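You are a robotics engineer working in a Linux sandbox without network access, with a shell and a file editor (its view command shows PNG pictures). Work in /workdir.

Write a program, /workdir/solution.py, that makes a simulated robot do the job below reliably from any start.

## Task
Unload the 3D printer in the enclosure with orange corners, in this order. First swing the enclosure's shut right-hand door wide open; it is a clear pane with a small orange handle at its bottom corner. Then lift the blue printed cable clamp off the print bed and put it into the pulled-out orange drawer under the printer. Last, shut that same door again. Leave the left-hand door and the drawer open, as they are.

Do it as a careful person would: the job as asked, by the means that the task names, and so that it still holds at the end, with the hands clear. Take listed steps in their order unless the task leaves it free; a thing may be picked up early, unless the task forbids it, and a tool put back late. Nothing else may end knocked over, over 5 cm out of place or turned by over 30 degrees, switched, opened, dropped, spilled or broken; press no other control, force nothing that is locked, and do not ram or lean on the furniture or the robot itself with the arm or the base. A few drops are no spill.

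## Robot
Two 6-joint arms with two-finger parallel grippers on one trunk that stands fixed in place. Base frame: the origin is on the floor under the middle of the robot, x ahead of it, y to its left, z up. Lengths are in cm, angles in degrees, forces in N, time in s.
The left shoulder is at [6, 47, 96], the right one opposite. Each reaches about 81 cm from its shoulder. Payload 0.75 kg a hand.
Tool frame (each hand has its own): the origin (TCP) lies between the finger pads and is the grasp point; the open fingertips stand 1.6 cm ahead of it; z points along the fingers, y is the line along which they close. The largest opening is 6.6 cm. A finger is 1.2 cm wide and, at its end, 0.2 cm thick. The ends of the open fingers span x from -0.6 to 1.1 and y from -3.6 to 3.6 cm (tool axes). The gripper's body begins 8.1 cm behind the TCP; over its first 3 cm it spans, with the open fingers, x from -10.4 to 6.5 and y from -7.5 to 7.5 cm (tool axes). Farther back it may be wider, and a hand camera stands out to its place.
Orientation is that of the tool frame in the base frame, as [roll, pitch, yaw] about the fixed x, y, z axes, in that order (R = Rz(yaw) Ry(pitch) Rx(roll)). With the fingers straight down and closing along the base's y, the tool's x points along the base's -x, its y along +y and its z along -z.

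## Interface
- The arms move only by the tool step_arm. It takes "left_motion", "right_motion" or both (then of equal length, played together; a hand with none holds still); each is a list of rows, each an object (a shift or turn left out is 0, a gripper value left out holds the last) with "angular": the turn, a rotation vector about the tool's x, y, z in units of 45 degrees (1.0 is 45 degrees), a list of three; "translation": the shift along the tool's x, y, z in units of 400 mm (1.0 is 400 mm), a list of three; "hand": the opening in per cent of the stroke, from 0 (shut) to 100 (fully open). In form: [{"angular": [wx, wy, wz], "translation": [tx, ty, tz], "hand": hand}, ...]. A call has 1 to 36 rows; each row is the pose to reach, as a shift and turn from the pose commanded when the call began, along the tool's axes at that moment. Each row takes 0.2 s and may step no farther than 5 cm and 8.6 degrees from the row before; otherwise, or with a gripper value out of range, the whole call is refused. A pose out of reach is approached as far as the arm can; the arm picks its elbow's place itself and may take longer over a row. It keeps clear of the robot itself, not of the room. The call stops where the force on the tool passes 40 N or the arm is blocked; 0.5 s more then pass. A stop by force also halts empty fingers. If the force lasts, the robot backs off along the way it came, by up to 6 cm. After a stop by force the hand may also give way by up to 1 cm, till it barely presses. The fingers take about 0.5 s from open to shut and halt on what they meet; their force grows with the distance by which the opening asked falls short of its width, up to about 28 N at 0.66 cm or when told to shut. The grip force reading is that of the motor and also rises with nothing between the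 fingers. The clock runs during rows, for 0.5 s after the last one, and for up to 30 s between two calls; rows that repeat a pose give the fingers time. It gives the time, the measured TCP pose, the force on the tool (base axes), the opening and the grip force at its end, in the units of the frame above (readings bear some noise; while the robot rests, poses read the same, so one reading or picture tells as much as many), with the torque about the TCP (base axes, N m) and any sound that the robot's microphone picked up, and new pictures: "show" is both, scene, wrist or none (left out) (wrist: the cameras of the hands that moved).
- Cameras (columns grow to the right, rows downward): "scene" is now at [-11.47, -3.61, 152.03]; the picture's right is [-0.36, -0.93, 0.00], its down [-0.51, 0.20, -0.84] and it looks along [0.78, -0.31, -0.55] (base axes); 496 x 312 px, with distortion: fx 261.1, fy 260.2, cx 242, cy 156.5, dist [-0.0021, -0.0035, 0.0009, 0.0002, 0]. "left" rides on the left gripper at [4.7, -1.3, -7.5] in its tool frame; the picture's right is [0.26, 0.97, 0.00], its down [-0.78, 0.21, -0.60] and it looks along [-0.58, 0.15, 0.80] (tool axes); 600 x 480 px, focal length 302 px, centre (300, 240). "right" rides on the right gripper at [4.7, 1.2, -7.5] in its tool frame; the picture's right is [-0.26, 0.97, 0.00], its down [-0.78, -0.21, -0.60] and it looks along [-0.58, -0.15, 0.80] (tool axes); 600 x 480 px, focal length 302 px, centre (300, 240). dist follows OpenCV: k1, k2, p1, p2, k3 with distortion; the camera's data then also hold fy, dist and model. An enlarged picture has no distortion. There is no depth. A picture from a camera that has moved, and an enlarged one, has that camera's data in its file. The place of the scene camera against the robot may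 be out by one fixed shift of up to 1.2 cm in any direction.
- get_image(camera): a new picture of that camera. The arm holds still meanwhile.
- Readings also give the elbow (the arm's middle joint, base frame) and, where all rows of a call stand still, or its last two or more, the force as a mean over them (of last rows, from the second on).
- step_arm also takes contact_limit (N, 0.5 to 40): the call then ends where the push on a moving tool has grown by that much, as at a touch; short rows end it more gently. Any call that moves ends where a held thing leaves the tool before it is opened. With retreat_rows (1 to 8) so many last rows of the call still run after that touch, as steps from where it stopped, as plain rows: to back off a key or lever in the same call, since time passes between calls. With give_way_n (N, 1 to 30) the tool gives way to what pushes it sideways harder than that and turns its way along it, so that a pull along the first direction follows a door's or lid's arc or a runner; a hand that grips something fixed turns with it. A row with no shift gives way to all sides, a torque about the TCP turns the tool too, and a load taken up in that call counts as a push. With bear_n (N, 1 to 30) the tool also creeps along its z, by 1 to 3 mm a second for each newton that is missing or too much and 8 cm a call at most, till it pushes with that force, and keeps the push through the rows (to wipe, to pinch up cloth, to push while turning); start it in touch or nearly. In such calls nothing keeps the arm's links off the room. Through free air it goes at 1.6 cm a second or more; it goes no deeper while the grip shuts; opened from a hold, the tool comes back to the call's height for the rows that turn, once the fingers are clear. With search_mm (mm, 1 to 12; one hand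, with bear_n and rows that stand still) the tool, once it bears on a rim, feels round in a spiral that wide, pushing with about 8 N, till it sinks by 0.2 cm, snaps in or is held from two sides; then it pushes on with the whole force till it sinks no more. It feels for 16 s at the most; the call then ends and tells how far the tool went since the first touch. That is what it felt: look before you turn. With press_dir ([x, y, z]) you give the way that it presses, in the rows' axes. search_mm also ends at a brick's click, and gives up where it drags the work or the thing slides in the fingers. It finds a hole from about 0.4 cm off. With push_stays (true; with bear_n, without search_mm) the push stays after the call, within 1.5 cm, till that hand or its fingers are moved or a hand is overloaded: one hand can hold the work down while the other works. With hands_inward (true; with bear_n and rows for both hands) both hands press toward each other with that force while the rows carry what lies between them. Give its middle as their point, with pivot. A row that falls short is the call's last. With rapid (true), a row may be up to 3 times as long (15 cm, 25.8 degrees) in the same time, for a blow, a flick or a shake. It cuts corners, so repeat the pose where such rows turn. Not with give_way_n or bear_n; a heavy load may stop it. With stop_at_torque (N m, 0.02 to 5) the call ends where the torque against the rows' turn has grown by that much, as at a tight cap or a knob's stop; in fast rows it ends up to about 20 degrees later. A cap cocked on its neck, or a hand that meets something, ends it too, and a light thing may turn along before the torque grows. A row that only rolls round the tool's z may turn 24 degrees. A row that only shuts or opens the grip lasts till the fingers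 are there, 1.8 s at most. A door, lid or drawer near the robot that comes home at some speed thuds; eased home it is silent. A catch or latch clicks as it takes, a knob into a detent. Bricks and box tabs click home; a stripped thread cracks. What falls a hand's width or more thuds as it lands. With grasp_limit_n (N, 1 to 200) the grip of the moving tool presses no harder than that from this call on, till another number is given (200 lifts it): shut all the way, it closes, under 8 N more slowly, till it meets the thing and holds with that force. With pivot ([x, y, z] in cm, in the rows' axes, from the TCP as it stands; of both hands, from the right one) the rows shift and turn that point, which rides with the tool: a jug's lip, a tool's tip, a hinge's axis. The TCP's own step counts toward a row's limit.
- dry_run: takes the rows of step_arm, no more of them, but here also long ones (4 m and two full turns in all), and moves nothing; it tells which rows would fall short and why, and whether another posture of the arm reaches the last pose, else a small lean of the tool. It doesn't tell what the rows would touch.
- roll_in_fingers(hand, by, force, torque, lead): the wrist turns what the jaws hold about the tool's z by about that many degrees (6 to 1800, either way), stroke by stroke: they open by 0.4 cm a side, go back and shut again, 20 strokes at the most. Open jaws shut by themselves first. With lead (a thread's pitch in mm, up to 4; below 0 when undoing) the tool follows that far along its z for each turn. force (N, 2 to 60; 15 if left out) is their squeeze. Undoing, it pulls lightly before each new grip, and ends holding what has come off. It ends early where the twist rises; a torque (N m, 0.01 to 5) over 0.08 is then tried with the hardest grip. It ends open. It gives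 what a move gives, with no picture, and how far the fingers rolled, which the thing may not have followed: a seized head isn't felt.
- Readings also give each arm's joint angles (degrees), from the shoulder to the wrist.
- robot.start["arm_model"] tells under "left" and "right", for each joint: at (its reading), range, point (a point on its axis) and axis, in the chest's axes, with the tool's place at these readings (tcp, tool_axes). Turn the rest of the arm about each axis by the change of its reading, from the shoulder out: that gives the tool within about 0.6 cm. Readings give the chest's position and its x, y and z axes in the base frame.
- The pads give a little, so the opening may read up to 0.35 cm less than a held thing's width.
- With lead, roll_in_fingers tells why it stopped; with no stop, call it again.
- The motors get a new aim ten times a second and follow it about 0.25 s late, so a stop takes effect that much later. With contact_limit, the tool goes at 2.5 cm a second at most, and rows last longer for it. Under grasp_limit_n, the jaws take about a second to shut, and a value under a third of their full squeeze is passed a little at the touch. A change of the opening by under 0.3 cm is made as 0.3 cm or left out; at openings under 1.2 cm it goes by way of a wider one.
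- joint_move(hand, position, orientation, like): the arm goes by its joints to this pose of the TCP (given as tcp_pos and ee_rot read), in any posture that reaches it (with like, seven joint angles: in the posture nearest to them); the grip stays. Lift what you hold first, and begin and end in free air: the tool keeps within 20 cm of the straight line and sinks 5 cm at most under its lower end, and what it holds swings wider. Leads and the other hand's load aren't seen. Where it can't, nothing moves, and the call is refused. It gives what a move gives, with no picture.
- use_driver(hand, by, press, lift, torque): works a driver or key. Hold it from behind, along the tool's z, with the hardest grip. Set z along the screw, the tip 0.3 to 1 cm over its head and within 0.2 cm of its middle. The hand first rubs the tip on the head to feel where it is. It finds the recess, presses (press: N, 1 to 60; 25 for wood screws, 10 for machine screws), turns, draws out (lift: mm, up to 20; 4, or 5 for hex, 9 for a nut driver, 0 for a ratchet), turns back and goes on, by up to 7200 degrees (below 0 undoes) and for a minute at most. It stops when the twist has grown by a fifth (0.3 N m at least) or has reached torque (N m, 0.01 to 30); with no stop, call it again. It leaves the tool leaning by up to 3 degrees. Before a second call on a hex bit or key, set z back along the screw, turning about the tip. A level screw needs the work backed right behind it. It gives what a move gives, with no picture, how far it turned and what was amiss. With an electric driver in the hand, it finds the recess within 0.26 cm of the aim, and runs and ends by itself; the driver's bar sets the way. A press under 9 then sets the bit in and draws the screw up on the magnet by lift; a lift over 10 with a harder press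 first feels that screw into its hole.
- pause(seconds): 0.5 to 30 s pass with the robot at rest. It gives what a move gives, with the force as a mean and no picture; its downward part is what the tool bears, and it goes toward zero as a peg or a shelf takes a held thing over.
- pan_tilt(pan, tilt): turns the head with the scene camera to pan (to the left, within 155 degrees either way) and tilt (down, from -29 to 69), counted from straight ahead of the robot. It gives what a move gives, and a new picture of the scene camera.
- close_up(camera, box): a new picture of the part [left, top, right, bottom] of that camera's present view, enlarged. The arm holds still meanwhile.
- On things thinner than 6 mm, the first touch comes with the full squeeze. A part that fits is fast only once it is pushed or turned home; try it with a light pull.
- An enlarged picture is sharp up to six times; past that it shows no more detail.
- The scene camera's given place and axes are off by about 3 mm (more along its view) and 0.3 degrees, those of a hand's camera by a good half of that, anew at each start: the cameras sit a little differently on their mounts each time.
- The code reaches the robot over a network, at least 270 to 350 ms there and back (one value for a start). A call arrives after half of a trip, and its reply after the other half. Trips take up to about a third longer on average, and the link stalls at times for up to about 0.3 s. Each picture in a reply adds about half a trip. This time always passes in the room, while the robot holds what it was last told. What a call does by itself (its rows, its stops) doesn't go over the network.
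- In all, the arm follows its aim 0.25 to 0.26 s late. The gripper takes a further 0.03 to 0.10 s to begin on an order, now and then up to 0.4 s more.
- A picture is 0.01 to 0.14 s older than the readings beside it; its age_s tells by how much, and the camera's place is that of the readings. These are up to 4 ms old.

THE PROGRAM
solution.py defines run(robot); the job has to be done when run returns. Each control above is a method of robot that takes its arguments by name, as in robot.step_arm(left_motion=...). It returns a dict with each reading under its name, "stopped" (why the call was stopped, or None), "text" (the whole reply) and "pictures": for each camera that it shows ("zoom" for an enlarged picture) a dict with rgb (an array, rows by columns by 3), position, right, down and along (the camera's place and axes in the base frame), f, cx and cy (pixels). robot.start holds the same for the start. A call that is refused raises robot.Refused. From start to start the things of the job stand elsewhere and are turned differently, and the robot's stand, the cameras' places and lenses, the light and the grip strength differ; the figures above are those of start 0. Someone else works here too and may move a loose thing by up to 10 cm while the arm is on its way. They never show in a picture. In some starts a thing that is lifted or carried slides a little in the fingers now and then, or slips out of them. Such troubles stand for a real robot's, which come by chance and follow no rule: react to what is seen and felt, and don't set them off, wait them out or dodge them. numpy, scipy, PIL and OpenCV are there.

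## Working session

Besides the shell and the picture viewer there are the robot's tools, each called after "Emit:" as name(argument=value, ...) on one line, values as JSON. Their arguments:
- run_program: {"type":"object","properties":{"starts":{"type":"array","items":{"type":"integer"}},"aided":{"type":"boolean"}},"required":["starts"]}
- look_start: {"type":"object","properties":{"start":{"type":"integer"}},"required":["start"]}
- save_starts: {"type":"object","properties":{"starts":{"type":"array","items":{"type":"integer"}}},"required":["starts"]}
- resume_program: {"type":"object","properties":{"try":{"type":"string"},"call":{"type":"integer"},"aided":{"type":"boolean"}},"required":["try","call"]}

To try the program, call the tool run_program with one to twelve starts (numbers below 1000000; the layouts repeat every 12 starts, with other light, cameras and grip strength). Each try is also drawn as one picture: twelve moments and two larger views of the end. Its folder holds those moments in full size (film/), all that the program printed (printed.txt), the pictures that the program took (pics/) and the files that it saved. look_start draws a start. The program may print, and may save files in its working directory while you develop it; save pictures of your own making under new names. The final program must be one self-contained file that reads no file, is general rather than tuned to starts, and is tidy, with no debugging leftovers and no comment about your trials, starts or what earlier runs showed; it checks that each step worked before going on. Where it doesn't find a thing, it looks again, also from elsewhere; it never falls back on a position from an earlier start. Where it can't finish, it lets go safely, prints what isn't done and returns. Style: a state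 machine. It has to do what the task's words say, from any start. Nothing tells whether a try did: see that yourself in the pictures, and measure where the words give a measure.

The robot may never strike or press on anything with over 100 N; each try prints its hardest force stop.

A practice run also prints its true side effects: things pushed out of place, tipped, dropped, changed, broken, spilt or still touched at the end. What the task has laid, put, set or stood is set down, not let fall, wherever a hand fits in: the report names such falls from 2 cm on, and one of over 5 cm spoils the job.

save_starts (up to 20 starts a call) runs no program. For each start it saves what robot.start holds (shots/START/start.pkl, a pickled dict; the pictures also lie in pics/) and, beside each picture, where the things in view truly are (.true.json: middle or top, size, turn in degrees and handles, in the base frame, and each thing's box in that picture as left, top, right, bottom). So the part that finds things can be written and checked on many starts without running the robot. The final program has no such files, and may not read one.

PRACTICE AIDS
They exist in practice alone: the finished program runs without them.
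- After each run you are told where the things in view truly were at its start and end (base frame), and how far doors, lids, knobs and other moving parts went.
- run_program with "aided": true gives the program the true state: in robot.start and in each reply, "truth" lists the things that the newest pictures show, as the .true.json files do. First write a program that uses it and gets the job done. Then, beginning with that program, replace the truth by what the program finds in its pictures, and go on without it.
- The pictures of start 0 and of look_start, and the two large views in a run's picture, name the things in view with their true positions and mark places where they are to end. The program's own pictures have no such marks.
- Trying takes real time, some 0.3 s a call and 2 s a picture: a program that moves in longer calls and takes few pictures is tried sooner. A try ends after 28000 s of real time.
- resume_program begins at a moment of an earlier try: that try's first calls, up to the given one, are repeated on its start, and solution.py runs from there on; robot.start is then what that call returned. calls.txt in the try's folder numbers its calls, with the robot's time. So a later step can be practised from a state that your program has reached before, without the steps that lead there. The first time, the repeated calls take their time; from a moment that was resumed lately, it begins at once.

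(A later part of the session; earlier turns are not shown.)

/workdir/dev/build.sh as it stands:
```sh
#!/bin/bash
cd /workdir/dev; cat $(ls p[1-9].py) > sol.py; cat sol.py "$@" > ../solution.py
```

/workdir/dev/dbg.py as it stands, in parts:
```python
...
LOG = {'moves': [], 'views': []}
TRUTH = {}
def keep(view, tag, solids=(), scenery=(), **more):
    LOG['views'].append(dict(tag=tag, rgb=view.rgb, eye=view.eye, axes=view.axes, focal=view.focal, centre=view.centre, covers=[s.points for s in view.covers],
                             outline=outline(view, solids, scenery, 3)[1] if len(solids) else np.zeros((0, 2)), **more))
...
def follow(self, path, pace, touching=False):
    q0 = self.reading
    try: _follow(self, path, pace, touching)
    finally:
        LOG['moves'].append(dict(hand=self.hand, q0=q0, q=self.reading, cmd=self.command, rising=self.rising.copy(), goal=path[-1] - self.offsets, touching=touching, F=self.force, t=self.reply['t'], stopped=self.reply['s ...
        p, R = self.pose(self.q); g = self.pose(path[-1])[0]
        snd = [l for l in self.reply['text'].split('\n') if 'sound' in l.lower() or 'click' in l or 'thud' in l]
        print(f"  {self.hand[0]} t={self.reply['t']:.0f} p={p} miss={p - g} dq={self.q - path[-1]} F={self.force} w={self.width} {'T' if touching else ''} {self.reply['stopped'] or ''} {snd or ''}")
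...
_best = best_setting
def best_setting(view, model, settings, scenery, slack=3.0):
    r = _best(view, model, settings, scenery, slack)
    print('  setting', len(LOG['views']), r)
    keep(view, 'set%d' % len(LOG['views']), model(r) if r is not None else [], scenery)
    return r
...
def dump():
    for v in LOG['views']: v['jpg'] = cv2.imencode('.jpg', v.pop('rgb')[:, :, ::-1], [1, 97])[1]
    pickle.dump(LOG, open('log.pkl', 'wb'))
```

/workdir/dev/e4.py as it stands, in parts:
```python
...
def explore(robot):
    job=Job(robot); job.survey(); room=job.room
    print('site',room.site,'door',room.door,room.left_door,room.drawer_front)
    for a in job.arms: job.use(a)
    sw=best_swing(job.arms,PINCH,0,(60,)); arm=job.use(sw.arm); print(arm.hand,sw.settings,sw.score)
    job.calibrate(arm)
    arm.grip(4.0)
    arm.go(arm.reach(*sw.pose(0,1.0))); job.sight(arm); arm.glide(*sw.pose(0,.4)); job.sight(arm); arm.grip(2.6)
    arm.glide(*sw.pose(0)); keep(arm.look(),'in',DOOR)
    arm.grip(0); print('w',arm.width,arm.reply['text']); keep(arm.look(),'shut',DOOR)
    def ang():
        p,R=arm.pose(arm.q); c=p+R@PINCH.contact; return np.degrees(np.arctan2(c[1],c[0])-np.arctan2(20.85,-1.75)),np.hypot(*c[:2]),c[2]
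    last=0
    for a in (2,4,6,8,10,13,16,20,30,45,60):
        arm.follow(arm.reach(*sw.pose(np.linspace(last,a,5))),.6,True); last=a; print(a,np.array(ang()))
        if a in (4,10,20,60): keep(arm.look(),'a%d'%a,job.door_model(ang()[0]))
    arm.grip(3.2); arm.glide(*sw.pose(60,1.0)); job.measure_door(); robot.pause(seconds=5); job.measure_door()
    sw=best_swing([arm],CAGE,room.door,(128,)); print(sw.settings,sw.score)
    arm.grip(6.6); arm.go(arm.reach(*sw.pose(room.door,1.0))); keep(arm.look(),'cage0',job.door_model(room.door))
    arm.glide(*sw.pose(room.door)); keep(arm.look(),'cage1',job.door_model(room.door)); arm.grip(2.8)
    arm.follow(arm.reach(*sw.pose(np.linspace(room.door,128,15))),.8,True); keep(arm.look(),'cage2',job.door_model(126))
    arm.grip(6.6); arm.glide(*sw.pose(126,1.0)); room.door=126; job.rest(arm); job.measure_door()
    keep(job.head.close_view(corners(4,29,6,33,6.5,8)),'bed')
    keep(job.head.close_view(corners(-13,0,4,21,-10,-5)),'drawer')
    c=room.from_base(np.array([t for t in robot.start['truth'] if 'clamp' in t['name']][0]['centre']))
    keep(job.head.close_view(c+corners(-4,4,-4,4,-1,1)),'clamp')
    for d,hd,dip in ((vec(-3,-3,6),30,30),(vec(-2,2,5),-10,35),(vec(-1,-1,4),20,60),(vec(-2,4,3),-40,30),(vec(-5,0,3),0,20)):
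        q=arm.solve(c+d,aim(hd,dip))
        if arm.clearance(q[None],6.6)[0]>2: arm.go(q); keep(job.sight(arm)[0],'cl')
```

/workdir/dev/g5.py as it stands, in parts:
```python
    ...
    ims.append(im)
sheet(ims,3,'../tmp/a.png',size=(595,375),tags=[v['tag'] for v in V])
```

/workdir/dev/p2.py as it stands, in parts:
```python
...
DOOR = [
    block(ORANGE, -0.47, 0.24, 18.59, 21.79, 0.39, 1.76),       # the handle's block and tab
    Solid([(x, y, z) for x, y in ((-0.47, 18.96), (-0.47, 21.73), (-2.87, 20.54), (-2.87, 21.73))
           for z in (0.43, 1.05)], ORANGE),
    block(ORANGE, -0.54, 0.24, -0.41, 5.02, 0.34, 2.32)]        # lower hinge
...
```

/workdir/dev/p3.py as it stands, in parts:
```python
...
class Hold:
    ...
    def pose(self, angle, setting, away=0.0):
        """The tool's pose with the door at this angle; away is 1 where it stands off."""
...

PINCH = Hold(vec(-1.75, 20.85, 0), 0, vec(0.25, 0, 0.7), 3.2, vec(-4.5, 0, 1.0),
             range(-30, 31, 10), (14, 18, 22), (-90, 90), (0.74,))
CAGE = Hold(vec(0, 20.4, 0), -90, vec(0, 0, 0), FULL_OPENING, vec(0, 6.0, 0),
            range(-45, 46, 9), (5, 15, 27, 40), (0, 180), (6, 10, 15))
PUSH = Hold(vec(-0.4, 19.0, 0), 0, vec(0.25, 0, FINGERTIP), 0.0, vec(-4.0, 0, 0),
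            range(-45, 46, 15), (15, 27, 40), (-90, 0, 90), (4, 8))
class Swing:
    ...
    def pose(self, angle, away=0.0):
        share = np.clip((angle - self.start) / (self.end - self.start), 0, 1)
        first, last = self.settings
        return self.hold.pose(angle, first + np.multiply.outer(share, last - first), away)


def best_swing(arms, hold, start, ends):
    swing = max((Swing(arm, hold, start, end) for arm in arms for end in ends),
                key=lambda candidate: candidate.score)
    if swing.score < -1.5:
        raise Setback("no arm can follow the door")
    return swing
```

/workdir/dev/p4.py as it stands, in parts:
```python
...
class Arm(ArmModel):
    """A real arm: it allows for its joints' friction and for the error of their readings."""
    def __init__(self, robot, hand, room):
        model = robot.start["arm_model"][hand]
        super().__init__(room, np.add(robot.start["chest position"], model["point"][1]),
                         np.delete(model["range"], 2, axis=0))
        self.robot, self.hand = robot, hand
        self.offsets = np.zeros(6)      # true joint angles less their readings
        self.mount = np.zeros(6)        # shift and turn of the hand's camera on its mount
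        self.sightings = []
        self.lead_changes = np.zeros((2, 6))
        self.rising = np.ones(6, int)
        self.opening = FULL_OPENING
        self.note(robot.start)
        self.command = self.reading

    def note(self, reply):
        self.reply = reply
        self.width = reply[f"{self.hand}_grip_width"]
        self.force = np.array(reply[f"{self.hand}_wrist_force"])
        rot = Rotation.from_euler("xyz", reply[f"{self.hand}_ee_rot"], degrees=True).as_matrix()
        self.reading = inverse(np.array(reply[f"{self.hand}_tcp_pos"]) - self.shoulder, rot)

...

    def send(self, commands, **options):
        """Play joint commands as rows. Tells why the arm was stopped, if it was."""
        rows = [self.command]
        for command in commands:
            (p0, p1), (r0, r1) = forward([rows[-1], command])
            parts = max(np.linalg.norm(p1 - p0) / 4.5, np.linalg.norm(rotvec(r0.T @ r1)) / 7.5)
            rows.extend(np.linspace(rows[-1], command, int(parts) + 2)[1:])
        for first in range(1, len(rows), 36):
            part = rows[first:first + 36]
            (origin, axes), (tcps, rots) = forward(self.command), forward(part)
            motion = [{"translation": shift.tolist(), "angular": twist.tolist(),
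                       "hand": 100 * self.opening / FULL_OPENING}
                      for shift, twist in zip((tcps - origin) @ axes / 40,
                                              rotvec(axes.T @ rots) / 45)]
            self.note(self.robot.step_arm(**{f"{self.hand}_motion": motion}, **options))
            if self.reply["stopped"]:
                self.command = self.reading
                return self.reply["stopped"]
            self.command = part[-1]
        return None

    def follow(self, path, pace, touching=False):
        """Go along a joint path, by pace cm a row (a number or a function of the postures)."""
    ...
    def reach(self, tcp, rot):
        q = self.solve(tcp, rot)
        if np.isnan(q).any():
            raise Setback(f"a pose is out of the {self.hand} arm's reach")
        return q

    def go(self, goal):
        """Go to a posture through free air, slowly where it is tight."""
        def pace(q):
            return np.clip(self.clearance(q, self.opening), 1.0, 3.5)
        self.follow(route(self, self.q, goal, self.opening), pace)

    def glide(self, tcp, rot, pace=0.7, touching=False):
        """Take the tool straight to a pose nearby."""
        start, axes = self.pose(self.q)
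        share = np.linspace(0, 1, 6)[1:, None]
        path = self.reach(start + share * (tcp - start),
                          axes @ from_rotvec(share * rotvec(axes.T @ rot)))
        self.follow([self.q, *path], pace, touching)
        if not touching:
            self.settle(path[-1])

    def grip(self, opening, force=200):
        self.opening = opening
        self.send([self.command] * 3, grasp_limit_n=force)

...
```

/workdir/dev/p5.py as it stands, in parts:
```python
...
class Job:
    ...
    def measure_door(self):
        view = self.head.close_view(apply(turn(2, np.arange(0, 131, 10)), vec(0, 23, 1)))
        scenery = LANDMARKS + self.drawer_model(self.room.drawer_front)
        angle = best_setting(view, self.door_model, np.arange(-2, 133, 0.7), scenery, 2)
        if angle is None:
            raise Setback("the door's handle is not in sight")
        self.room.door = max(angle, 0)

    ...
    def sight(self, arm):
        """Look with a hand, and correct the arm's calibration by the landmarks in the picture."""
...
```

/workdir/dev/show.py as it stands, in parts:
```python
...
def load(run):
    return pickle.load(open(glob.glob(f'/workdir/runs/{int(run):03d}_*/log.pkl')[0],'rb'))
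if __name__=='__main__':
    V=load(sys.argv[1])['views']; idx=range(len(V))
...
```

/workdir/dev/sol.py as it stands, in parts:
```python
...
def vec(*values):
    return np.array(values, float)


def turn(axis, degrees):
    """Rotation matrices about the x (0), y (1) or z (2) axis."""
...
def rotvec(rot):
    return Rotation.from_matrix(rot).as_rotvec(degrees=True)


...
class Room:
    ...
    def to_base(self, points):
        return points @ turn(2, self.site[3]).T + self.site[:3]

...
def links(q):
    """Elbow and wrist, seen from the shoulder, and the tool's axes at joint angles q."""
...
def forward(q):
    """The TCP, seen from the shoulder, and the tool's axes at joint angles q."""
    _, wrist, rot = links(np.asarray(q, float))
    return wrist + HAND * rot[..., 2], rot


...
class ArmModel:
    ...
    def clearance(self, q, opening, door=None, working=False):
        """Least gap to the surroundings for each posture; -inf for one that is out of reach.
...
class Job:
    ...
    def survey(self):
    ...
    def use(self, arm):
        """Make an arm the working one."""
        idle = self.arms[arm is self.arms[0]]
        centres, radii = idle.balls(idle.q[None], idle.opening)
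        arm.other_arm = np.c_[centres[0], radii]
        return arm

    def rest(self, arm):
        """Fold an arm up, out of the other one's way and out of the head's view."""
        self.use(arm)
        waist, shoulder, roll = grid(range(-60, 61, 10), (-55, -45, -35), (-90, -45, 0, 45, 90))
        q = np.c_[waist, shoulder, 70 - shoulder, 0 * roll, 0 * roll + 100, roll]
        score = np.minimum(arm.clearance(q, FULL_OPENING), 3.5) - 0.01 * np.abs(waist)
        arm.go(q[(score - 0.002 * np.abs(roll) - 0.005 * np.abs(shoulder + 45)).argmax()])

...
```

View /workdir/tmp/a.png

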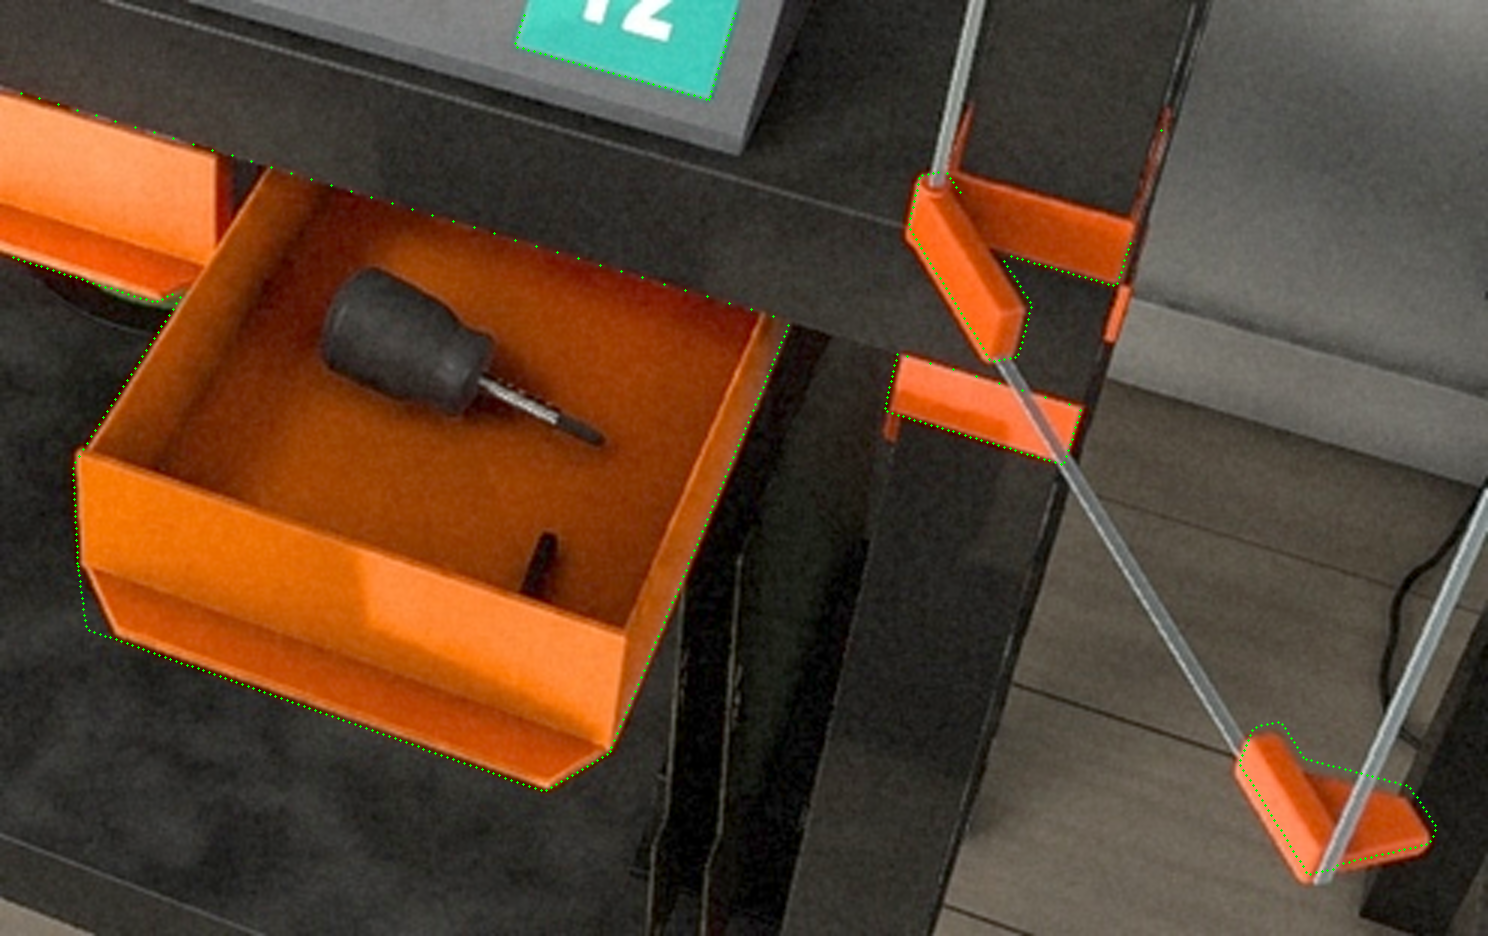

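```bash
cd /workdir/dev; python3 - <<'EOF'
s=open('p4.py').read()
s=s.replace('''        self.note(robot.start)
        self.command = self.reading
''','''        self.note(robot.start)
        self.command = None             # the commanded joint angles, while they are known
''')
s=s.replace('''        rows = [self.command]
        for command in commands:''','''        rows = [self.command]
        for command in commands:''')
s=s.replace('''    def send(self, commands, **options):''','''    def anchor(self):
        """Make the commanded pose known, by commanding the present one outright."""
        self.command = self.reading
        self.note(self.robot.joint_move(
            hand=self.hand, position=list(self.reply[f"{self.hand}_tcp_pos"]),
            orientation=list(self.reply[f"{self.hand}_ee_rot"]),
            like=list(self.reply[f"{self.hand}_joint angles"])))

    def send(self, commands, **options):''')
s=s.replace("        self.command = None             # the commanded joint angles, while they are known\n","        self.anchor()\n")
s=s.replace("np.clip(self.clearance(q, self.opening), 1.0, 3.5)","np.clip(1.5 * self.clearance(q, self.opening), 1.5, 5.0)")
s=s.replace("def glide(self, tcp, rot, pace=0.7,","def glide(self, tcp, rot, pace=1.0,")
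open('p4.py','w').write(s)
s=open('p3.py').read()
s=s.replace("vec(-1.75, 20.85, 0)","vec(-2.0, 20.9, 0)")
open('p3.py','w').write(s)
s=open('p2.py').read()
s=s.replace("def best_setting(view, model, settings, scenery, slack=3.0):","def best_setting(view, model, settings, scenery, slack=4.0):")
open('p2.py','w').write(s)
s=open('p5.py').read()
s=s.replace("np.arange(-2, 133, 0.7), scenery, 2)","np.arange(-2, 133, 0.7), scenery)")
open('p5.py','w').write(s)
s=open('dbg.py').read()
s=s.replace("slack=3.0","slack=4.0")
open('dbg.py','w').write(s)
s=open('e4.py').read()
s=s.replace("for a in (2,4,6,8,10,13,16,20,30,45,60):","for a in (3,6,10,20,60):").replace(",.6,True)",",1.,True)").replace(",.8,True)",",2.,True)").replace("; print('w',arm.width,arm.reply['text'])","; print('w',arm.width)")
s+='''
    sw=best_swing([arm],CAGE,room.door,(55,)); print(sw.settings,sw.score)
    arm.go(arm.reach(*sw.pose(room.door,1.0))); arm.glide(*sw.pose(room.door)); arm.grip(2.8)
    arm.follow(arm.reach(*sw.pose(np.linspace(room.door,55,15))),2.,True); arm.grip(6.6); arm.glide(*sw.pose(57,1.0)); job.measure_door()
    sw=best_swing([arm],PUSH,room.door,(-3,)); print(sw.settings,sw.score)
    arm.grip(0); arm.go(arm.reach(*sw.pose(room.door,1.0))); arm.glide(*sw.pose(room.door,.2)); last=room.door
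    for a in (20,10,6,4,2,1,0,-1,-2):
        arm.follow(arm.reach(*sw.pose(np.linspace(last,a,8))),1.,True); last=a; print(a,TRUTH['orange enclosure right door']['now']); keep(arm.look(),'p%d'%a,DOOR)
    arm.glide(*sw.pose(0,1.)); job.sight(arm); job.measure_door()
'''
open('e4.py','w').write(s)
s=open('dbg.py').read()
s+='''
_look = Arm.look
def look(self):
    class Spy:
        def __init__(s, r): s.r = r
        def get_image(s, **k):
            reply = s.r.get_image(**k)
            for t in reply.get('truth', []) or []: TRUTH[t['name']] = t
            return reply
    robot, self.robot = self.robot, Spy(self.robot)
    try: return _look(self)
    finally: self.robot = robot
Arm.look = look
'''
open('dbg.py','w').write(s)
EOF
sed -i "s/last=a; print(a,TRUTH\['orange enclosure right door'\]\['now'\]); keep(arm.look(),'p%d'%a,DOOR)/last=a; keep(arm.look(),'p%d'%a,DOOR); print(a,TRUTH['orange enclosure right door']['now'])/" e4.py; ./build.sh dbg.py e4.py
```

```text
(no output)
```

Emit:
run_program(starts=[3], aided=true)

```text
start 3: the program crashed; ended at 39 s after 23 calls; force stops 1, the hardest at 40 N; side effects: tower a right door is still touched; picture: runs/008_start3/film.png
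truly, at the start (base frame, cm): orange enclosure right door middle [49.4, -8.9, 114.6], turned to 0.0 degrees (shut 0.0, open 130.0); blue cable clamp middle [58.9, -4.6, 100.5], turned -43.0 degrees; orange tool drawer middle [45.3, -7.4, 84.0], slid to 13.0 (shut 0.0, open 16.0); orange enclosure left door middle [39.1, 27.4, 114.6], turned to 105.0 degrees (shut 0.0, open 130.0); orange enclosure power button middle [49.0, 27.7, 97.9], slid to -0.0 (shut 0.0, open 0.3); black enclosure left door middle [44.3, -51.1, 123.0], turned to 99.0 degrees (shut 0.0, open 130.0); hex key middle [41.0, -7.2, 83.3], turned -86.0 degrees; stubby screwdriver middle [47.5, -7.2, 84.7], turned -95.0 degrees; black enclosure power button middle [53.6, -50.0, 102.6], slid to -0.0 (shut 0.0, open 0.3); pink nozzle label middle [56.4, -47.4, 136.6], turned -90.0 degrees; orange enclosure printer dial middle [52.7, 8.4, 96.9], turned to -50.0 degrees (shut -50.0, open 50.0)
truly, at the end (base frame, cm): orange enclosure right door middle [49.4, -8.9, 114.6], turned to 0.1 degrees (shut 0.0, open 130.0); blue cable clamp middle [58.9, -4.6, 100.5], turned -43.0 degrees; orange tool drawer middle [45.3, -7.4, 84.0], slid to 13.0 (shut 0.0, open 16.0); orange enclosure printer stop key middle [52.1, -3.8, 95.8], slid to -0.0 (shut 0.0, open 0.2); orange enclosure printer start key middle [53.6, -3.8, 97.4], slid to -0.0 (shut 0.0, open 0.2); orange enclosure printer dial middle [52.7, 8.4, 96.9], turned to -50.0 degrees (shut -50.0, open 50.0); stubby screwdriver middle [47.5, -7.2, 84.7], turned -95.0 degrees; hex key middle [41.0, -7.2, 83.3], turned -86.0 degrees; orange nozzle drawer middle [58.3, 10.5, 84.0], slid to 0.0 (shut 0.0, open 16.0); textured steel sheet middle [65.2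, -0.1, 99.5], turned -90.0 degrees; orange enclosure print bed middle [66.0, -0.1, 98.9], slid to -15.0 (shut -15.0, open 5.0); orange enclosure power button middle [49.0, 27.7, 97.9], slid to -0.0 (shut 0.0, open 0.3); orange enclosure left door middle [39.1, 27.4, 114.6], turned to 105.0 degrees (shut 0.0, open 130.0); orange enclosure print head middle [75.8, -7.8, 125.2], slid to 7.8 (shut -11.0, open 11.0); smooth steel sheet middle [66.7, -14.0, 58.1], turned 90.0 degrees; orange enclosure printer gantry middle [79.2, 9.6, 123.0], slid to 19.0 (shut -0.6, open 19.0)
truly, parts that move: orange enclosure right door turns from 0 (shut) to 130 (open) degrees: 0 at the start, 0 to 0.1 on the way, 0.1 at the end; orange tool drawer slides from 0 (shut) to 160 (open) mm: 130 at the start, 130 to 130 on the way, 130 at the end; orange enclosure left door turns from 0 (shut) to 130 (open) degrees: 105 at the start, 105 to 105 on the way, 105 at the end; orange enclosure power button slides from 0 (shut) to 3 (open) mm: -0 at the start, -0 to -0 on the way, -0 at the end; black enclosure left door turns from 0 (shut) to 130 (open) degrees: 99 at the start, 99 to 99 on the way, 99 at the end; black enclosure power button slides from 0 (shut) to 3 (open) mm: -0 at the start, -0 to -0 on the way, -0 at the end; orange enclosure printer dial turns from -50 (shut) to 50 (open) degrees: -50 at the start, -50 to -50 on the way, -50 at the end; black enclosure printer dial turns from -50 (shut) to 50 (open) degrees: -50 at the start, -50 to -50 on the way, -50 at the end
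-12.819572463661991
right [[-10.    22.   -90.     0.74]
 [-20.    22.   -90.     0.74]] 1.7902370169811668
  r t=21 p=[-8.24 16.21  9.12] miss=[-0.24  0.21 -0.88] dq=[ 0.33  0.96 -0.21  0.27  0.55  0.29] F=[ -8.6 -17.2  -3.2] w=6.6   
  fit 6 [-0.84  0.24 -0.16 -3.56 -1.69  1.55] 182 0.87
  calib site [ 49.5  -19.75  93.09   0.05] off [-0.34 -0.18 -0.13  2.09 -1.06  2.15] mount [-0.02  0.03  0.11  0.02  0.    0.02] chi 4.2
  r t=27 p=[-6.87 20.96  2.02] miss=[ 0.22 -0.3   0.02] dq=[-0.27 -0.1   0.26 -0.16  0.18 -0.04] F=[ -6.9 -22.7   0.8] w=4.01   
  fit 7 [-0.03  0.16  0.27 -0.07 -1.16 -0.07] 147 0.99
  calib site [ 49.56 -19.44  93.21   0.25] off [-0.53 -0.26 -0.36  3.04 -1.38  1.28] mount [ 0.06  0.12  0.14 -0.08  0.11  0.08] chi 10.8
  r t=30 p=[-4.49 21.4   1.35] miss=[-0.09  0.14 -0.05] dq=[ 0.08 -0.08  0.07  0.24 -0.32 -0.17] F=[-11.1 -23.1   2.2] w=4.01   
  fit 8 [-0.    0.02  0.01 -0.05 -0.22 -0.04] 132 0.98
  calib site [ 49.51 -19.44  93.16   0.22] off [-0.52 -0.24 -0.32  3.12 -1.39  1.3 ] mount [ 0.05  0.11  0.14 -0.09  0.11  0.09] chi 10.9
  r t=34 p=[-2.52 21.23  0.97] miss=[ 0.07 -0.02 -0.03] dq=[-0.09  0.01 -0.03  0.11 -0.11 -0.23] F=[-11.8 -24.4   2.1] w=2.58   
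w 1.12
  r t=39 p=[-2.62 21.14  0.94] miss=[ 1.08  0.04 -0.06] dq=[-0.85  1.31 -1.48 -1.63 -0.6  -0.1 ] F=[ -1.7 -12.2  -1.8] w=1.09 T stopped in row 8 (right hand): the force on the tool passed its limit at 40 N (the readings are from after the stop); the commanded pose is now the measured one 
Traceback (most recent call last):
  File "solution.py", line 1096, in run
    try: explore(robot)
         ~~~~~~~^^^^^^^
  File "solution.py", line 1112, in explore
    arm.follow(arm.reach(*sw.pose(np.linspace(last,a,5))),1.,True); last=a; print(a,np.array(ang()))
    ~~~~~~~~~~^^^^^^^^^^^^^^^^^^^^^^^^^^^^^^^^^^^^^^^^^^^^^^^^^^^^
  File "solution.py", line 1054, in follow
    try: _follow(self, path, pace, touching)
         ~~~~~~~^^^^^^^^^^^^^^^^^^^^^^^^^^^^
  File "solution.py", line 799, in follow
    raise Setback(f"the {self.hand} arm was stopped ({stopped})")
<run_path>.Setback: the right arm was stopped (stopped in row 8 (right hand): the force on the tool passed its limit at 40 N (the readings are from after the stop); the commanded pose is now the measured one)
```

```bash
cd /workdir; cut -c1-190 runs/008_start3/printed.txt | head -75
```

```text
  fit 0 [-0.55  0.07 -0.2  -0.01  0.01 -0.03] 74 0.78
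  setting 1 104.44847228510541
  l t=8 p=[-30.26  67.46  19.  ] miss=[-0.03  0.17 -0.22] dq=[ 0.23 -0.19  0.52  0.33 -0.33  1.07] F=[ 5.8 -3.5  9.2] w=6.6   
  r t=12 p=[-30.2  -26.69  18.96] miss=[-0.03  0.02 -0.26] dq=[-0.11 -0.22  0.61  0.14 -0.39 -0.18] F=[ 7.5  2.1 10.7] w=6.6   
  fit 2 [-0.52  0.01  0.43 -0.03 -0.02  0.04] 162 0.88
  setting 3 104.37282878294099
  setting 4 -12.819572463661991
  setting 5 0.36530479472850513
site [ 50.33 -20.32  93.22   0.01] door 0.36530479472850513 104.37282878294099 -12.819572463661991
right [[-10.    22.   -90.     0.74]
 [-20.    22.   -90.     0.74]] 1.7902370169811668
  r t=21 p=[-8.24 16.21  9.12] miss=[-0.24  0.21 -0.88] dq=[ 0.33  0.96 -0.21  0.27  0.55  0.29] F=[ -8.6 -17.2  -3.2] w=6.6   
  fit 6 [-0.84  0.24 -0.16 -3.56 -1.69  1.55] 182 0.87
  calib site [ 49.5  -19.75  93.09   0.05] off [-0.34 -0.18 -0.13  2.09 -1.06  2.15] mount [-0.02  0.03  0.11  0.02  0.    0.02] chi 4.2
  r t=27 p=[-6.87 20.96  2.02] miss=[ 0.22 -0.3   0.02] dq=[-0.27 -0.1   0.26 -0.16  0.18 -0.04] F=[ -6.9 -22.7   0.8] w=4.01   
  fit 7 [-0.03  0.16  0.27 -0.07 -1.16 -0.07] 147 0.99
  calib site [ 49.56 -19.44  93.21   0.25] off [-0.53 -0.26 -0.36  3.04 -1.38  1.28] mount [ 0.06  0.12  0.14 -0.08  0.11  0.08] chi 10.8
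  r t=30 p=[-4.49 21.4   1.35] miss=[-0.09  0.14 -0.05] dq=[ 0.08 -0.08  0.07  0.24 -0.32 -0.17] F=[-11.1 -23.1   2.2] w=4.01   
  fit 8 [-0.    0.02  0.01 -0.05 -0.22 -0.04] 132 0.98
  calib site [ 49.51 -19.44  93.16   0.22] off [-0.52 -0.24 -0.32  3.12 -1.39  1.3 ] mount [ 0.05  0.11  0.14 -0.09  0.11  0.09] chi 10.9
  r t=34 p=[-2.52 21.23  0.97] miss=[ 0.07 -0.02 -0.03] dq=[-0.09  0.01 -0.03  0.11 -0.11 -0.23] F=[-11.8 -24.4   2.1] w=2.58   
w 1.12
  r t=39 p=[-2.62 21.14  0.94] miss=[ 1.08  0.04 -0.06] dq=[-0.85  1.31 -1.48 -1.63 -0.6  -0.1 ] F=[ -1.7 -12.2  -1.8] w=1.09 T stopped in row 8 (right hand): the force on the tool passed it
Traceback (most recent call last):
  File "solution.py", line 1096, in run
    try: explore(robot)
         ~~~~~~~^^^^^^^
  File "solution.py", line 1112, in explore
    arm.follow(arm.reach(*sw.pose(np.linspace(last,a,5))),1.,True); last=a; print(a,np.array(ang()))
    ~~~~~~~~~~^^^^^^^^^^^^^^^^^^^^^^^^^^^^^^^^^^^^^^^^^^^^^^^^^^^^
  File "solution.py", line 1054, in follow
    try: _follow(self, path, pace, touching)
         ~~~~~~~^^^^^^^^^^^^^^^^^^^^^^^^^^^^
  File "solution.py", line 799, in follow
    raise Setback(f"the {self.hand} arm was stopped ({stopped})")
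<run_path>.Setback: the right arm was stopped (stopped in row 8 (right hand): the force on the tool passed its limit at 40 N (the readings are from after the stop); the commanded pose is now
```

```bash
cd /workdir/dev; python3 - <<'EOF'
s=open('dbg.py').read()
s=s.replace("F=self.force, t=","F=self.force, M=np.array(self.reply[self.hand + '_ft_torque']), Fm=self.reply.get(self.hand + '_mean force'), t=")
open('dbg.py','w').write(s)
EOF
cat > e5.py <<'EOF'

def run(robot):
    import io,contextlib
    try:
        with contextlib.redirect_stdout(io.StringIO()): explore(robot)
    finally:
        LOG['views']=[]; dump()
def explore(robot):
    job=Job(robot); job.survey(); room=job.room; rng=np.random.default_rng(1)
    for arm in job.arms:
        job.use(arm); n=0
        while n<9:
            q=rng.uniform((-60,-40,25,-60,30,-90),(60,55,130,60,100,90)); p=room.to_base(arm.pose(q)[0])
            if n<5 and q[1]<20: continue
            if arm.clearance(q[None],6.6)[0]<3.4 or abs(p[1])>50 or p[2]<92 or p[2]>125 or p[0]<20: continue
            s=rng.choice([-1,1],6)
            if arm.clearance(np.array([q+2.5*s,q-2.5*s]),6.6).min()<3.0: continue
            try: arm.go(q)
            except Setback: continue
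            n+=1
            for d in (s,2*s,s,-s*.5):
                arm.follow([arm.q,q+d],1.0)
        job.rest(arm)
EOF
./build.sh dbg.py e5.py
```

```text
(no output)
```

Emit:
run_program(starts=[0,3], aided=true)

```text
start 0: the program crashed; ended at 66 s after 31 calls; force stops 1, the hardest at 40 N; side effects: none; picture: runs/009_start0/film.png
truly, at the start (base frame, cm): orange enclosure right door middle [54.4, -8.9, 114.6], turned to 0.0 degrees (shut 0.0, open 130.0); blue cable clamp middle [63.0, 4.1, 100.5], turned -105.0 degrees; orange tool drawer middle [50.3, -7.4, 84.0], slid to 13.0 (shut 0.0, open 16.0); orange enclosure left door middle [44.1, 27.4, 114.6], turned to 105.0 degrees (shut 0.0, open 130.0); orange enclosure power button middle [54.0, 27.7, 97.9], slid to -0.0 (shut 0.0, open 0.3); black enclosure left door middle [49.3, -51.1, 123.0], turned to 99.0 degrees (shut 0.0, open 130.0); hex key middle [46.0, -7.2, 83.3], turned -86.0 degrees; stubby screwdriver middle [52.5, -7.2, 84.7], turned -95.0 degrees
truly, at the end (base frame, cm): orange enclosure right door middle [54.4, -8.9, 114.6], turned to 0.0 degrees (shut 0.0, open 130.0); blue cable clamp middle [63.0, 4.1, 100.5], turned -105.0 degrees; orange tool drawer middle [50.3, -7.4, 84.0], slid to 13.0 (shut 0.0, open 16.0); orange enclosure power button middle [54.0, 27.7, 97.9], slid to -0.0 (shut 0.0, open 0.3); black enclosure left door middle [49.3, -51.1, 123.0], turned to 99.0 degrees (shut 0.0, open 130.0); orange enclosure left door middle [44.1, 27.4, 114.6], turned to 105.0 degrees (shut 0.0, open 130.0); black enclosure power button middle [58.6, -50.0, 102.6], slid to -0.0 (shut 0.0, open 0.3); orange desiccant cartridge middle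 [97.0, 74.0, 86.5], turned -30.0 degrees; orange enclosure printer dial middle [57.7, 8.4, 96.9], turned to -50.0 degrees (shut -50.0, open 50.0); orange nozzle drawer middle [63.3, 10.5, 84.0], slid to 0.0 (shut 0.0, open 16.0); crimson filament spool middle [93.8, 21.2, 74.7], turned -90.0 degrees
truly, parts that move: orange enclosure right door turns from 0 (shut) to 130 (open) degrees: 0 at the start, 0 to 0 on the way, 0 at the end; orange tool drawer slides from 0 (shut) to 160 (open) mm: 130 at the start, 130 to 130 on the way, 130 at the end; orange enclosure left door turns from 0 (shut) to 130 (open) degrees: 105 at the start, 105 to 105 on the way, 105 at the end; orange enclosure power button slides from 0 (shut) to 3 (open) mm: -0 at the start, -0 to -0 on the way, -0 at the end; black enclosure left door turns from 0 (shut) to 130 (open) degrees: 99 at the start, 99 to 99 on the way, 99 at the end; orange enclosure printer dial turns from -50 (shut) to 50 (open) degrees: -50 at the start, -50 to -50 on the way, -50 at the end; orange enclosure printer start key slides from 0 (shut) to 2 (open) mm: -0 at the start, -0 to -0 on the way, -0 at the end; orange enclosure printer stop key slides from 0 (shut) to 2 (open) mm: -0 at the start, -0 to -0 on the way, -0 at the end
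Traceback (most recent call last):
  File "solution.py", line 1098, in run
    with contextlib.redirect_stdout(io.StringIO()): explore(robot)
                                                    ~~~~~~~^^^^^^^
  File "solution.py", line 1115, in explore
    arm.follow([arm.q,q+d],1.0)
    ~~~~~~~~~~^^^^^^^^^^^^^^^^^
  File "solution.py", line 1054, in follow
    try: _follow(self, path, pace, touching)
         ~~~~~~~^^^^^^^^^^^^^^^^^^^^^^^^^^^^
  File "solution.py", line 799, in follow
    raise Setback(f"the {self.hand} arm was stopped ({stopped})")
<run_path>.Setback: the left arm was stopped (stopped in row 5 (left hand): the force on the tool passed its limit at 40 N (the readings are from after the stop); the commanded pose is now the measured one)

start 3: the program ran to its end; ended at 239 s after 104 calls; force stops 0; side effects: none; picture: runs/009_start3/film.png
truly, at the start (base frame, cm): orange enclosure right door middle [49.4, -8.9, 114.6], turned to 0.0 degrees (shut 0.0, open 130.0); blue cable clamp middle [58.9, -4.6, 100.5], turned -43.0 degrees; orange tool drawer middle [45.3, -7.4, 84.0], slid to 13.0 (shut 0.0, open 16.0); orange enclosure left door middle [39.1, 27.4, 114.6], turned to 105.0 degrees (shut 0.0, open 130.0); orange enclosure power button middle [49.0, 27.7, 97.9], slid to -0.0 (shut 0.0, open 0.3); black enclosure left door middle [44.3, -51.1, 123.0], turned to 99.0 degrees (shut 0.0, open 130.0); hex key middle [41.0, -7.2, 83.3], turned -86.0 degrees; stubby screwdriver middle [47.5, -7.2, 84.7], turned -95.0 degrees; black enclosure power button middle [53.6, -50.0, 102.6], slid to -0.0 (shut 0.0, open 0.3); pink nozzle label middle [56.4, -47.4, 136.6], turned -90.0 degrees; orange enclosure printer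 dial middle [52.7, 8.4, 96.9], turned to -50.0 degrees (shut -50.0, open 50.0)
truly, at the end (base frame, cm): orange enclosure right door middle [49.4, -8.9, 114.6], turned to 0.0 degrees (shut 0.0, open 130.0); blue cable clamp middle [58.9, -4.6, 100.5], turned -43.0 degrees; orange tool drawer middle [45.3, -7.4, 84.0], slid to 13.0 (shut 0.0, open 16.0); black enclosure left door middle [44.3, -51.1, 123.0], turned to 99.0 degrees (shut 0.0, open 130.0); orange enclosure left door middle [39.1, 27.4, 114.6], turned to 105.0 degrees (shut 0.0, open 130.0); black enclosure power button middle [53.6, -50.0, 102.6], slid to -0.0 (shut 0.0, open 0.3); orange enclosure power button middle [49.0, 27.7, 97.9], slid to -0.0 (shut 0.0, open 0.3); black enclosure printer dial middle [56.9, -69.8, 101.4], turned to -50.0 degrees (shut -50.0, open 50.0)
truly, parts that move: orange enclosure right door turns from 0 (shut) to 130 (open) degrees: 0 at the start, 0 to 0 on the way, 0 at the end; orange tool drawer slides from 0 (shut) to 160 (open) mm: 130 at the start, 130 to 130 on the way, 130 at the end; orange enclosure left door turns from 0 (shut) to 130 (open) degrees: 105 at the start, 105 to 105 on the way, 105 at the end; orange enclosure power button slides from 0 (shut) to 3 (open) mm: -0 at the start, -0 to -0 on the way, -0 at the end; black enclosure left door turns from 0 (shut) to 130 (open) degrees: 99 at the start, 99 to 99 on the way, 99 at the end; black enclosure power button slides from 0 (shut) to 3 (open) mm: -0 at the start, -0 to -0 on the way, -0 at the end; orange enclosure printer dial turns from -50 (shut) to 50 (open) degrees: -50 at the start, -50 to -50 on the way, -50 at the end; black enclosure printer dial turns from -50 (shut) to 50 (open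) degrees: -50 at the start, -50 to -50 on the way, -50 at the end
```

```bash
cd /workdir/dev; cat > f1.py <<'EOF'
from sol import *
import pickle
np.set_printoptions(precision=2,suppress=True,linewidth=200)
def jac(q):
    p,R=forward(q); P,RR=forward(q+1e-3*np.eye(6))
    return np.c_[(P-p)/100,np.radians(rotvec(RR@R.T))].T/np.radians(1e-3)
if __name__=='__main__':
  for run in ('009_start0','009_start3'):
    L=pickle.load(open(f'../runs/{run}/log.pkl','rb'))['moves']
    print(run,len(L))
    for h in ('left','right'):
        M=[m for m in L if m['hand']==h and not m['stopped']]
        if len(M)<5: continue
        d=np.array([m['cmd']-m['q'] for m in M]); tau=np.array([-jac(m['q']).T@np.r_[m['Fm'] if m['Fm'] is not None else m['F'],m['M']] for m in M])
        for j in range(6):
            c=np.polyfit(d[:,j],tau[:,j],1); print(' ',h,j,'Nm/deg, offset',c,'res',round(np.std(np.polyval(c,d[:,j])-tau[:,j]),2),'lead up',np.percentile([m['cmd'][j]-m['q'][j] for m in M if m['rising'][j]],(10,50,90)),'down',np.percentile([m['cmd'][j]-m['q'][j] for m in M if not m['rising'][j]],(10,50,90)))
    if run=='009_start0':
        for m in L[-9:]: print(m['q'],m['cmd']-m['q'],m['rising'],m['F'],round(np.linalg.norm(m['F'])),bool(m['stopped']))
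  import matplotlib; matplotlib.use('Agg'); import matplotlib.pyplot as plt
  fig,ax=plt.subplots(3,6,figsize=(18,9))
  for run,mk in (('009_start0','x'),('009_start3','.')):
    L=[m for m in pickle.load(open(f'../runs/{run}/log.pkl','rb'))['moves'] if not m['stopped']]
    for m in L:
        tau=-jac(m['q']).T@np.r_[m['F'],m['M']]; d=m['cmd']-m['q']; e,w,R=links(m['q']); u=turn(2,m['q'][0])[:,0]; t=w+12*R[:,2]
        for j in range(6):
            c='r' if m['hand']=='left' else 'b'
            ax[0,j].plot(d[j],tau[j],c+mk); x=[(w@u),(e+w*.5+t*.9)@u,((w-e)*.5+(t-e)*.9)@u,0,0,0][j] if j<3 else m['q'][4]
            ax[1,j].plot(x,d[j],c+mk); ax[2,j].plot(x,tau[j],c+mk)
  plt.tight_layout(); plt.savefig('../tmp/a.png',dpi=80)
EOF
python3 f1.py
```

```text
009_start0 22
  left 0 Nm/deg, offset [ 0.12 -0.26] res 1.67 lead up [0.06 0.13 0.28] down [-0.2  -0.09 -0.05]
  left 1 Nm/deg, offset [1.07 1.35] res 2.36 lead up [-0.83 -0.58 -0.18] down [-3.05 -2.65 -1.72]
  left 2 Nm/deg, offset [3.52 0.69] res 3.05 lead up [-0.23  0.07  0.41] down [-1.23 -0.5   0.52]
  left 3 Nm/deg, offset [ 0.52 -0.12] res 0.56 lead up [-0.19  0.1   0.42] down [-0.52 -0.24  0.2 ]
  left 4 Nm/deg, offset [2.11 0.64] res 3.27 lead up [-0.44 -0.02  0.19] down [-0.37 -0.29 -0.09]
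  left 5 Nm/deg, offset [0.05 0.  ] res 0.05 lead up [-0.17  0.18  0.48] down [-0.36 -0.05  0.09]
[  7.44  47.18  25.27 -39.32  79.83 -20.03] [ 0.22 -2.86 -0.81 -0.13 -0.34 -0.05] [1 0 1 1 0 0] [-1.8  0.3 -7.5] 8 False
[  8.54  45.98  24.26 -38.39  78.45 -21.06] [ 0.13 -2.85  0.14 -0.27 -0.37  0.01] [1 0 0 1 0 0] [31.7  4.7  8.8] 33 False
[  7.34  45.87  24.91 -39.46  78.89 -19.75] [-0.11 -0.6  -0.56 -0.32  0.19  0.27] [0 1 0 0 1 1] [2.5 0.5 2.7] 4 False
[  5.84  48.17  24.87 -40.86  81.12 -18.65] [-0.   -0.3   0.04 -0.49 -0.02  0.42] [0 1 1 0 1 1] [-0.5 -2.2  3.6] 4 False
[ -6.13  48.46  30.39  26.28  73.43 -46.03] [-0.13 -0.48  0.11  0.23 -0.31 -0.02] [0 1 1 1 0 0] [7.2 0.9 6.3] 10 False
[ -5.21  49.63  29.15  25.07  74.88 -44.46] [ 0.08 -0.84  0.45  0.22 -0.41 -0.17] [1 1 0 0 1 1] [-14.9   2.1  -2.7] 15 False
[ -4.29  50.26  28.65  24.81  75.61 -44.03] [ 0.11 -0.83  0.25  0.19 -0.53 -0.2 ] [1 1 0 0 1 1] [-23.9   1.8  -5.2] 25 False
[ -5.19  49.87  28.87  25.61  75.01 -44.5 ] [-0.2  -3.5   0.69  0.41 -0.82 -0.58] [0 0 1 1 0 0] [20.7 -1.1  0.6] 21 False
[ -6.25  48.    30.51  26.82  73.29 -46.12] [0. 0. 0. 0. 0. 0.] [0 0 1 1 0 0] [ 3.9 -1.6  2.7] 5 True
009_start3 94
  left 0 Nm/deg, offset [ 2.49 -0.01] res 0.88 lead up [0.01 0.11 0.21] down [-0.27 -0.13 -0.02]
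  left 1 Nm/deg, offset [1.54 1.4 ] res 2.25 lead up [-1.47 -0.33 -0.06] down [-2.87 -2.25 -1.73]
  left 2 Nm/deg, offset [1.28 0.04] res 3.2 lead up [-0.64  0.01  0.71] down [-0.98 -0.53 -0.  ]
  left 3 Nm/deg, offset [ 0.18 -0.02] res 0.34 lead up [-0.07  0.09  0.31] down [-0.42 -0.23  0.1 ]
  left 4 Nm/deg, offset [1.07 0.14] res 2.51 lead up [-0.65  0.06  0.43] down [-0.68 -0.27  0.14]
  left 5 Nm/deg, offset [0.02 0.  ] res 0.04 lead up [-0.12  0.18  0.42] down [-0.42 -0.16  0.06]
  right 0 Nm/deg, offset [2.19 0.05] res 1.9 lead up [-0.09  0.13  0.26] down [-0.27 -0.1  -0.01]
  right 1 Nm/deg, offset [1.17 0.6 ] res 1.45 lead up [-0.38 -0.11  0.39] down [-2.77 -2.26 -1.17]
  right 2 Nm/deg, offset [3.99 1.83] res 2.65 lead up [-0.58  0.    0.22] down [-1.25 -0.77 -0.29]
  right 3 Nm/deg, offset [ 0.6  -0.03] res 0.62 lead up [0.   0.46 0.64] down [-0.52  0.05  0.18]
  right 4 Nm/deg, offset [2.34 0.42] res 2.79 lead up [-0.16  0.23  0.42] down [-0.54 -0.25 -0.09]
  right 5 Nm/deg, offset [ 0.07 -0.  ] res 0.05 lead up [-0.22  0.11  0.42] down [-0.34 -0.14  0.14]Traceback (most recent call last):
  File "/workdir/dev/f1.py", line 19, in <module>
    import matplotlib; matplotlib.use('Agg'); import matplotlib.pyplot as plt
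    ^^^^^^^^^^^^^^^^^
ModuleNotFoundError: No module named 'matplotlib'
```

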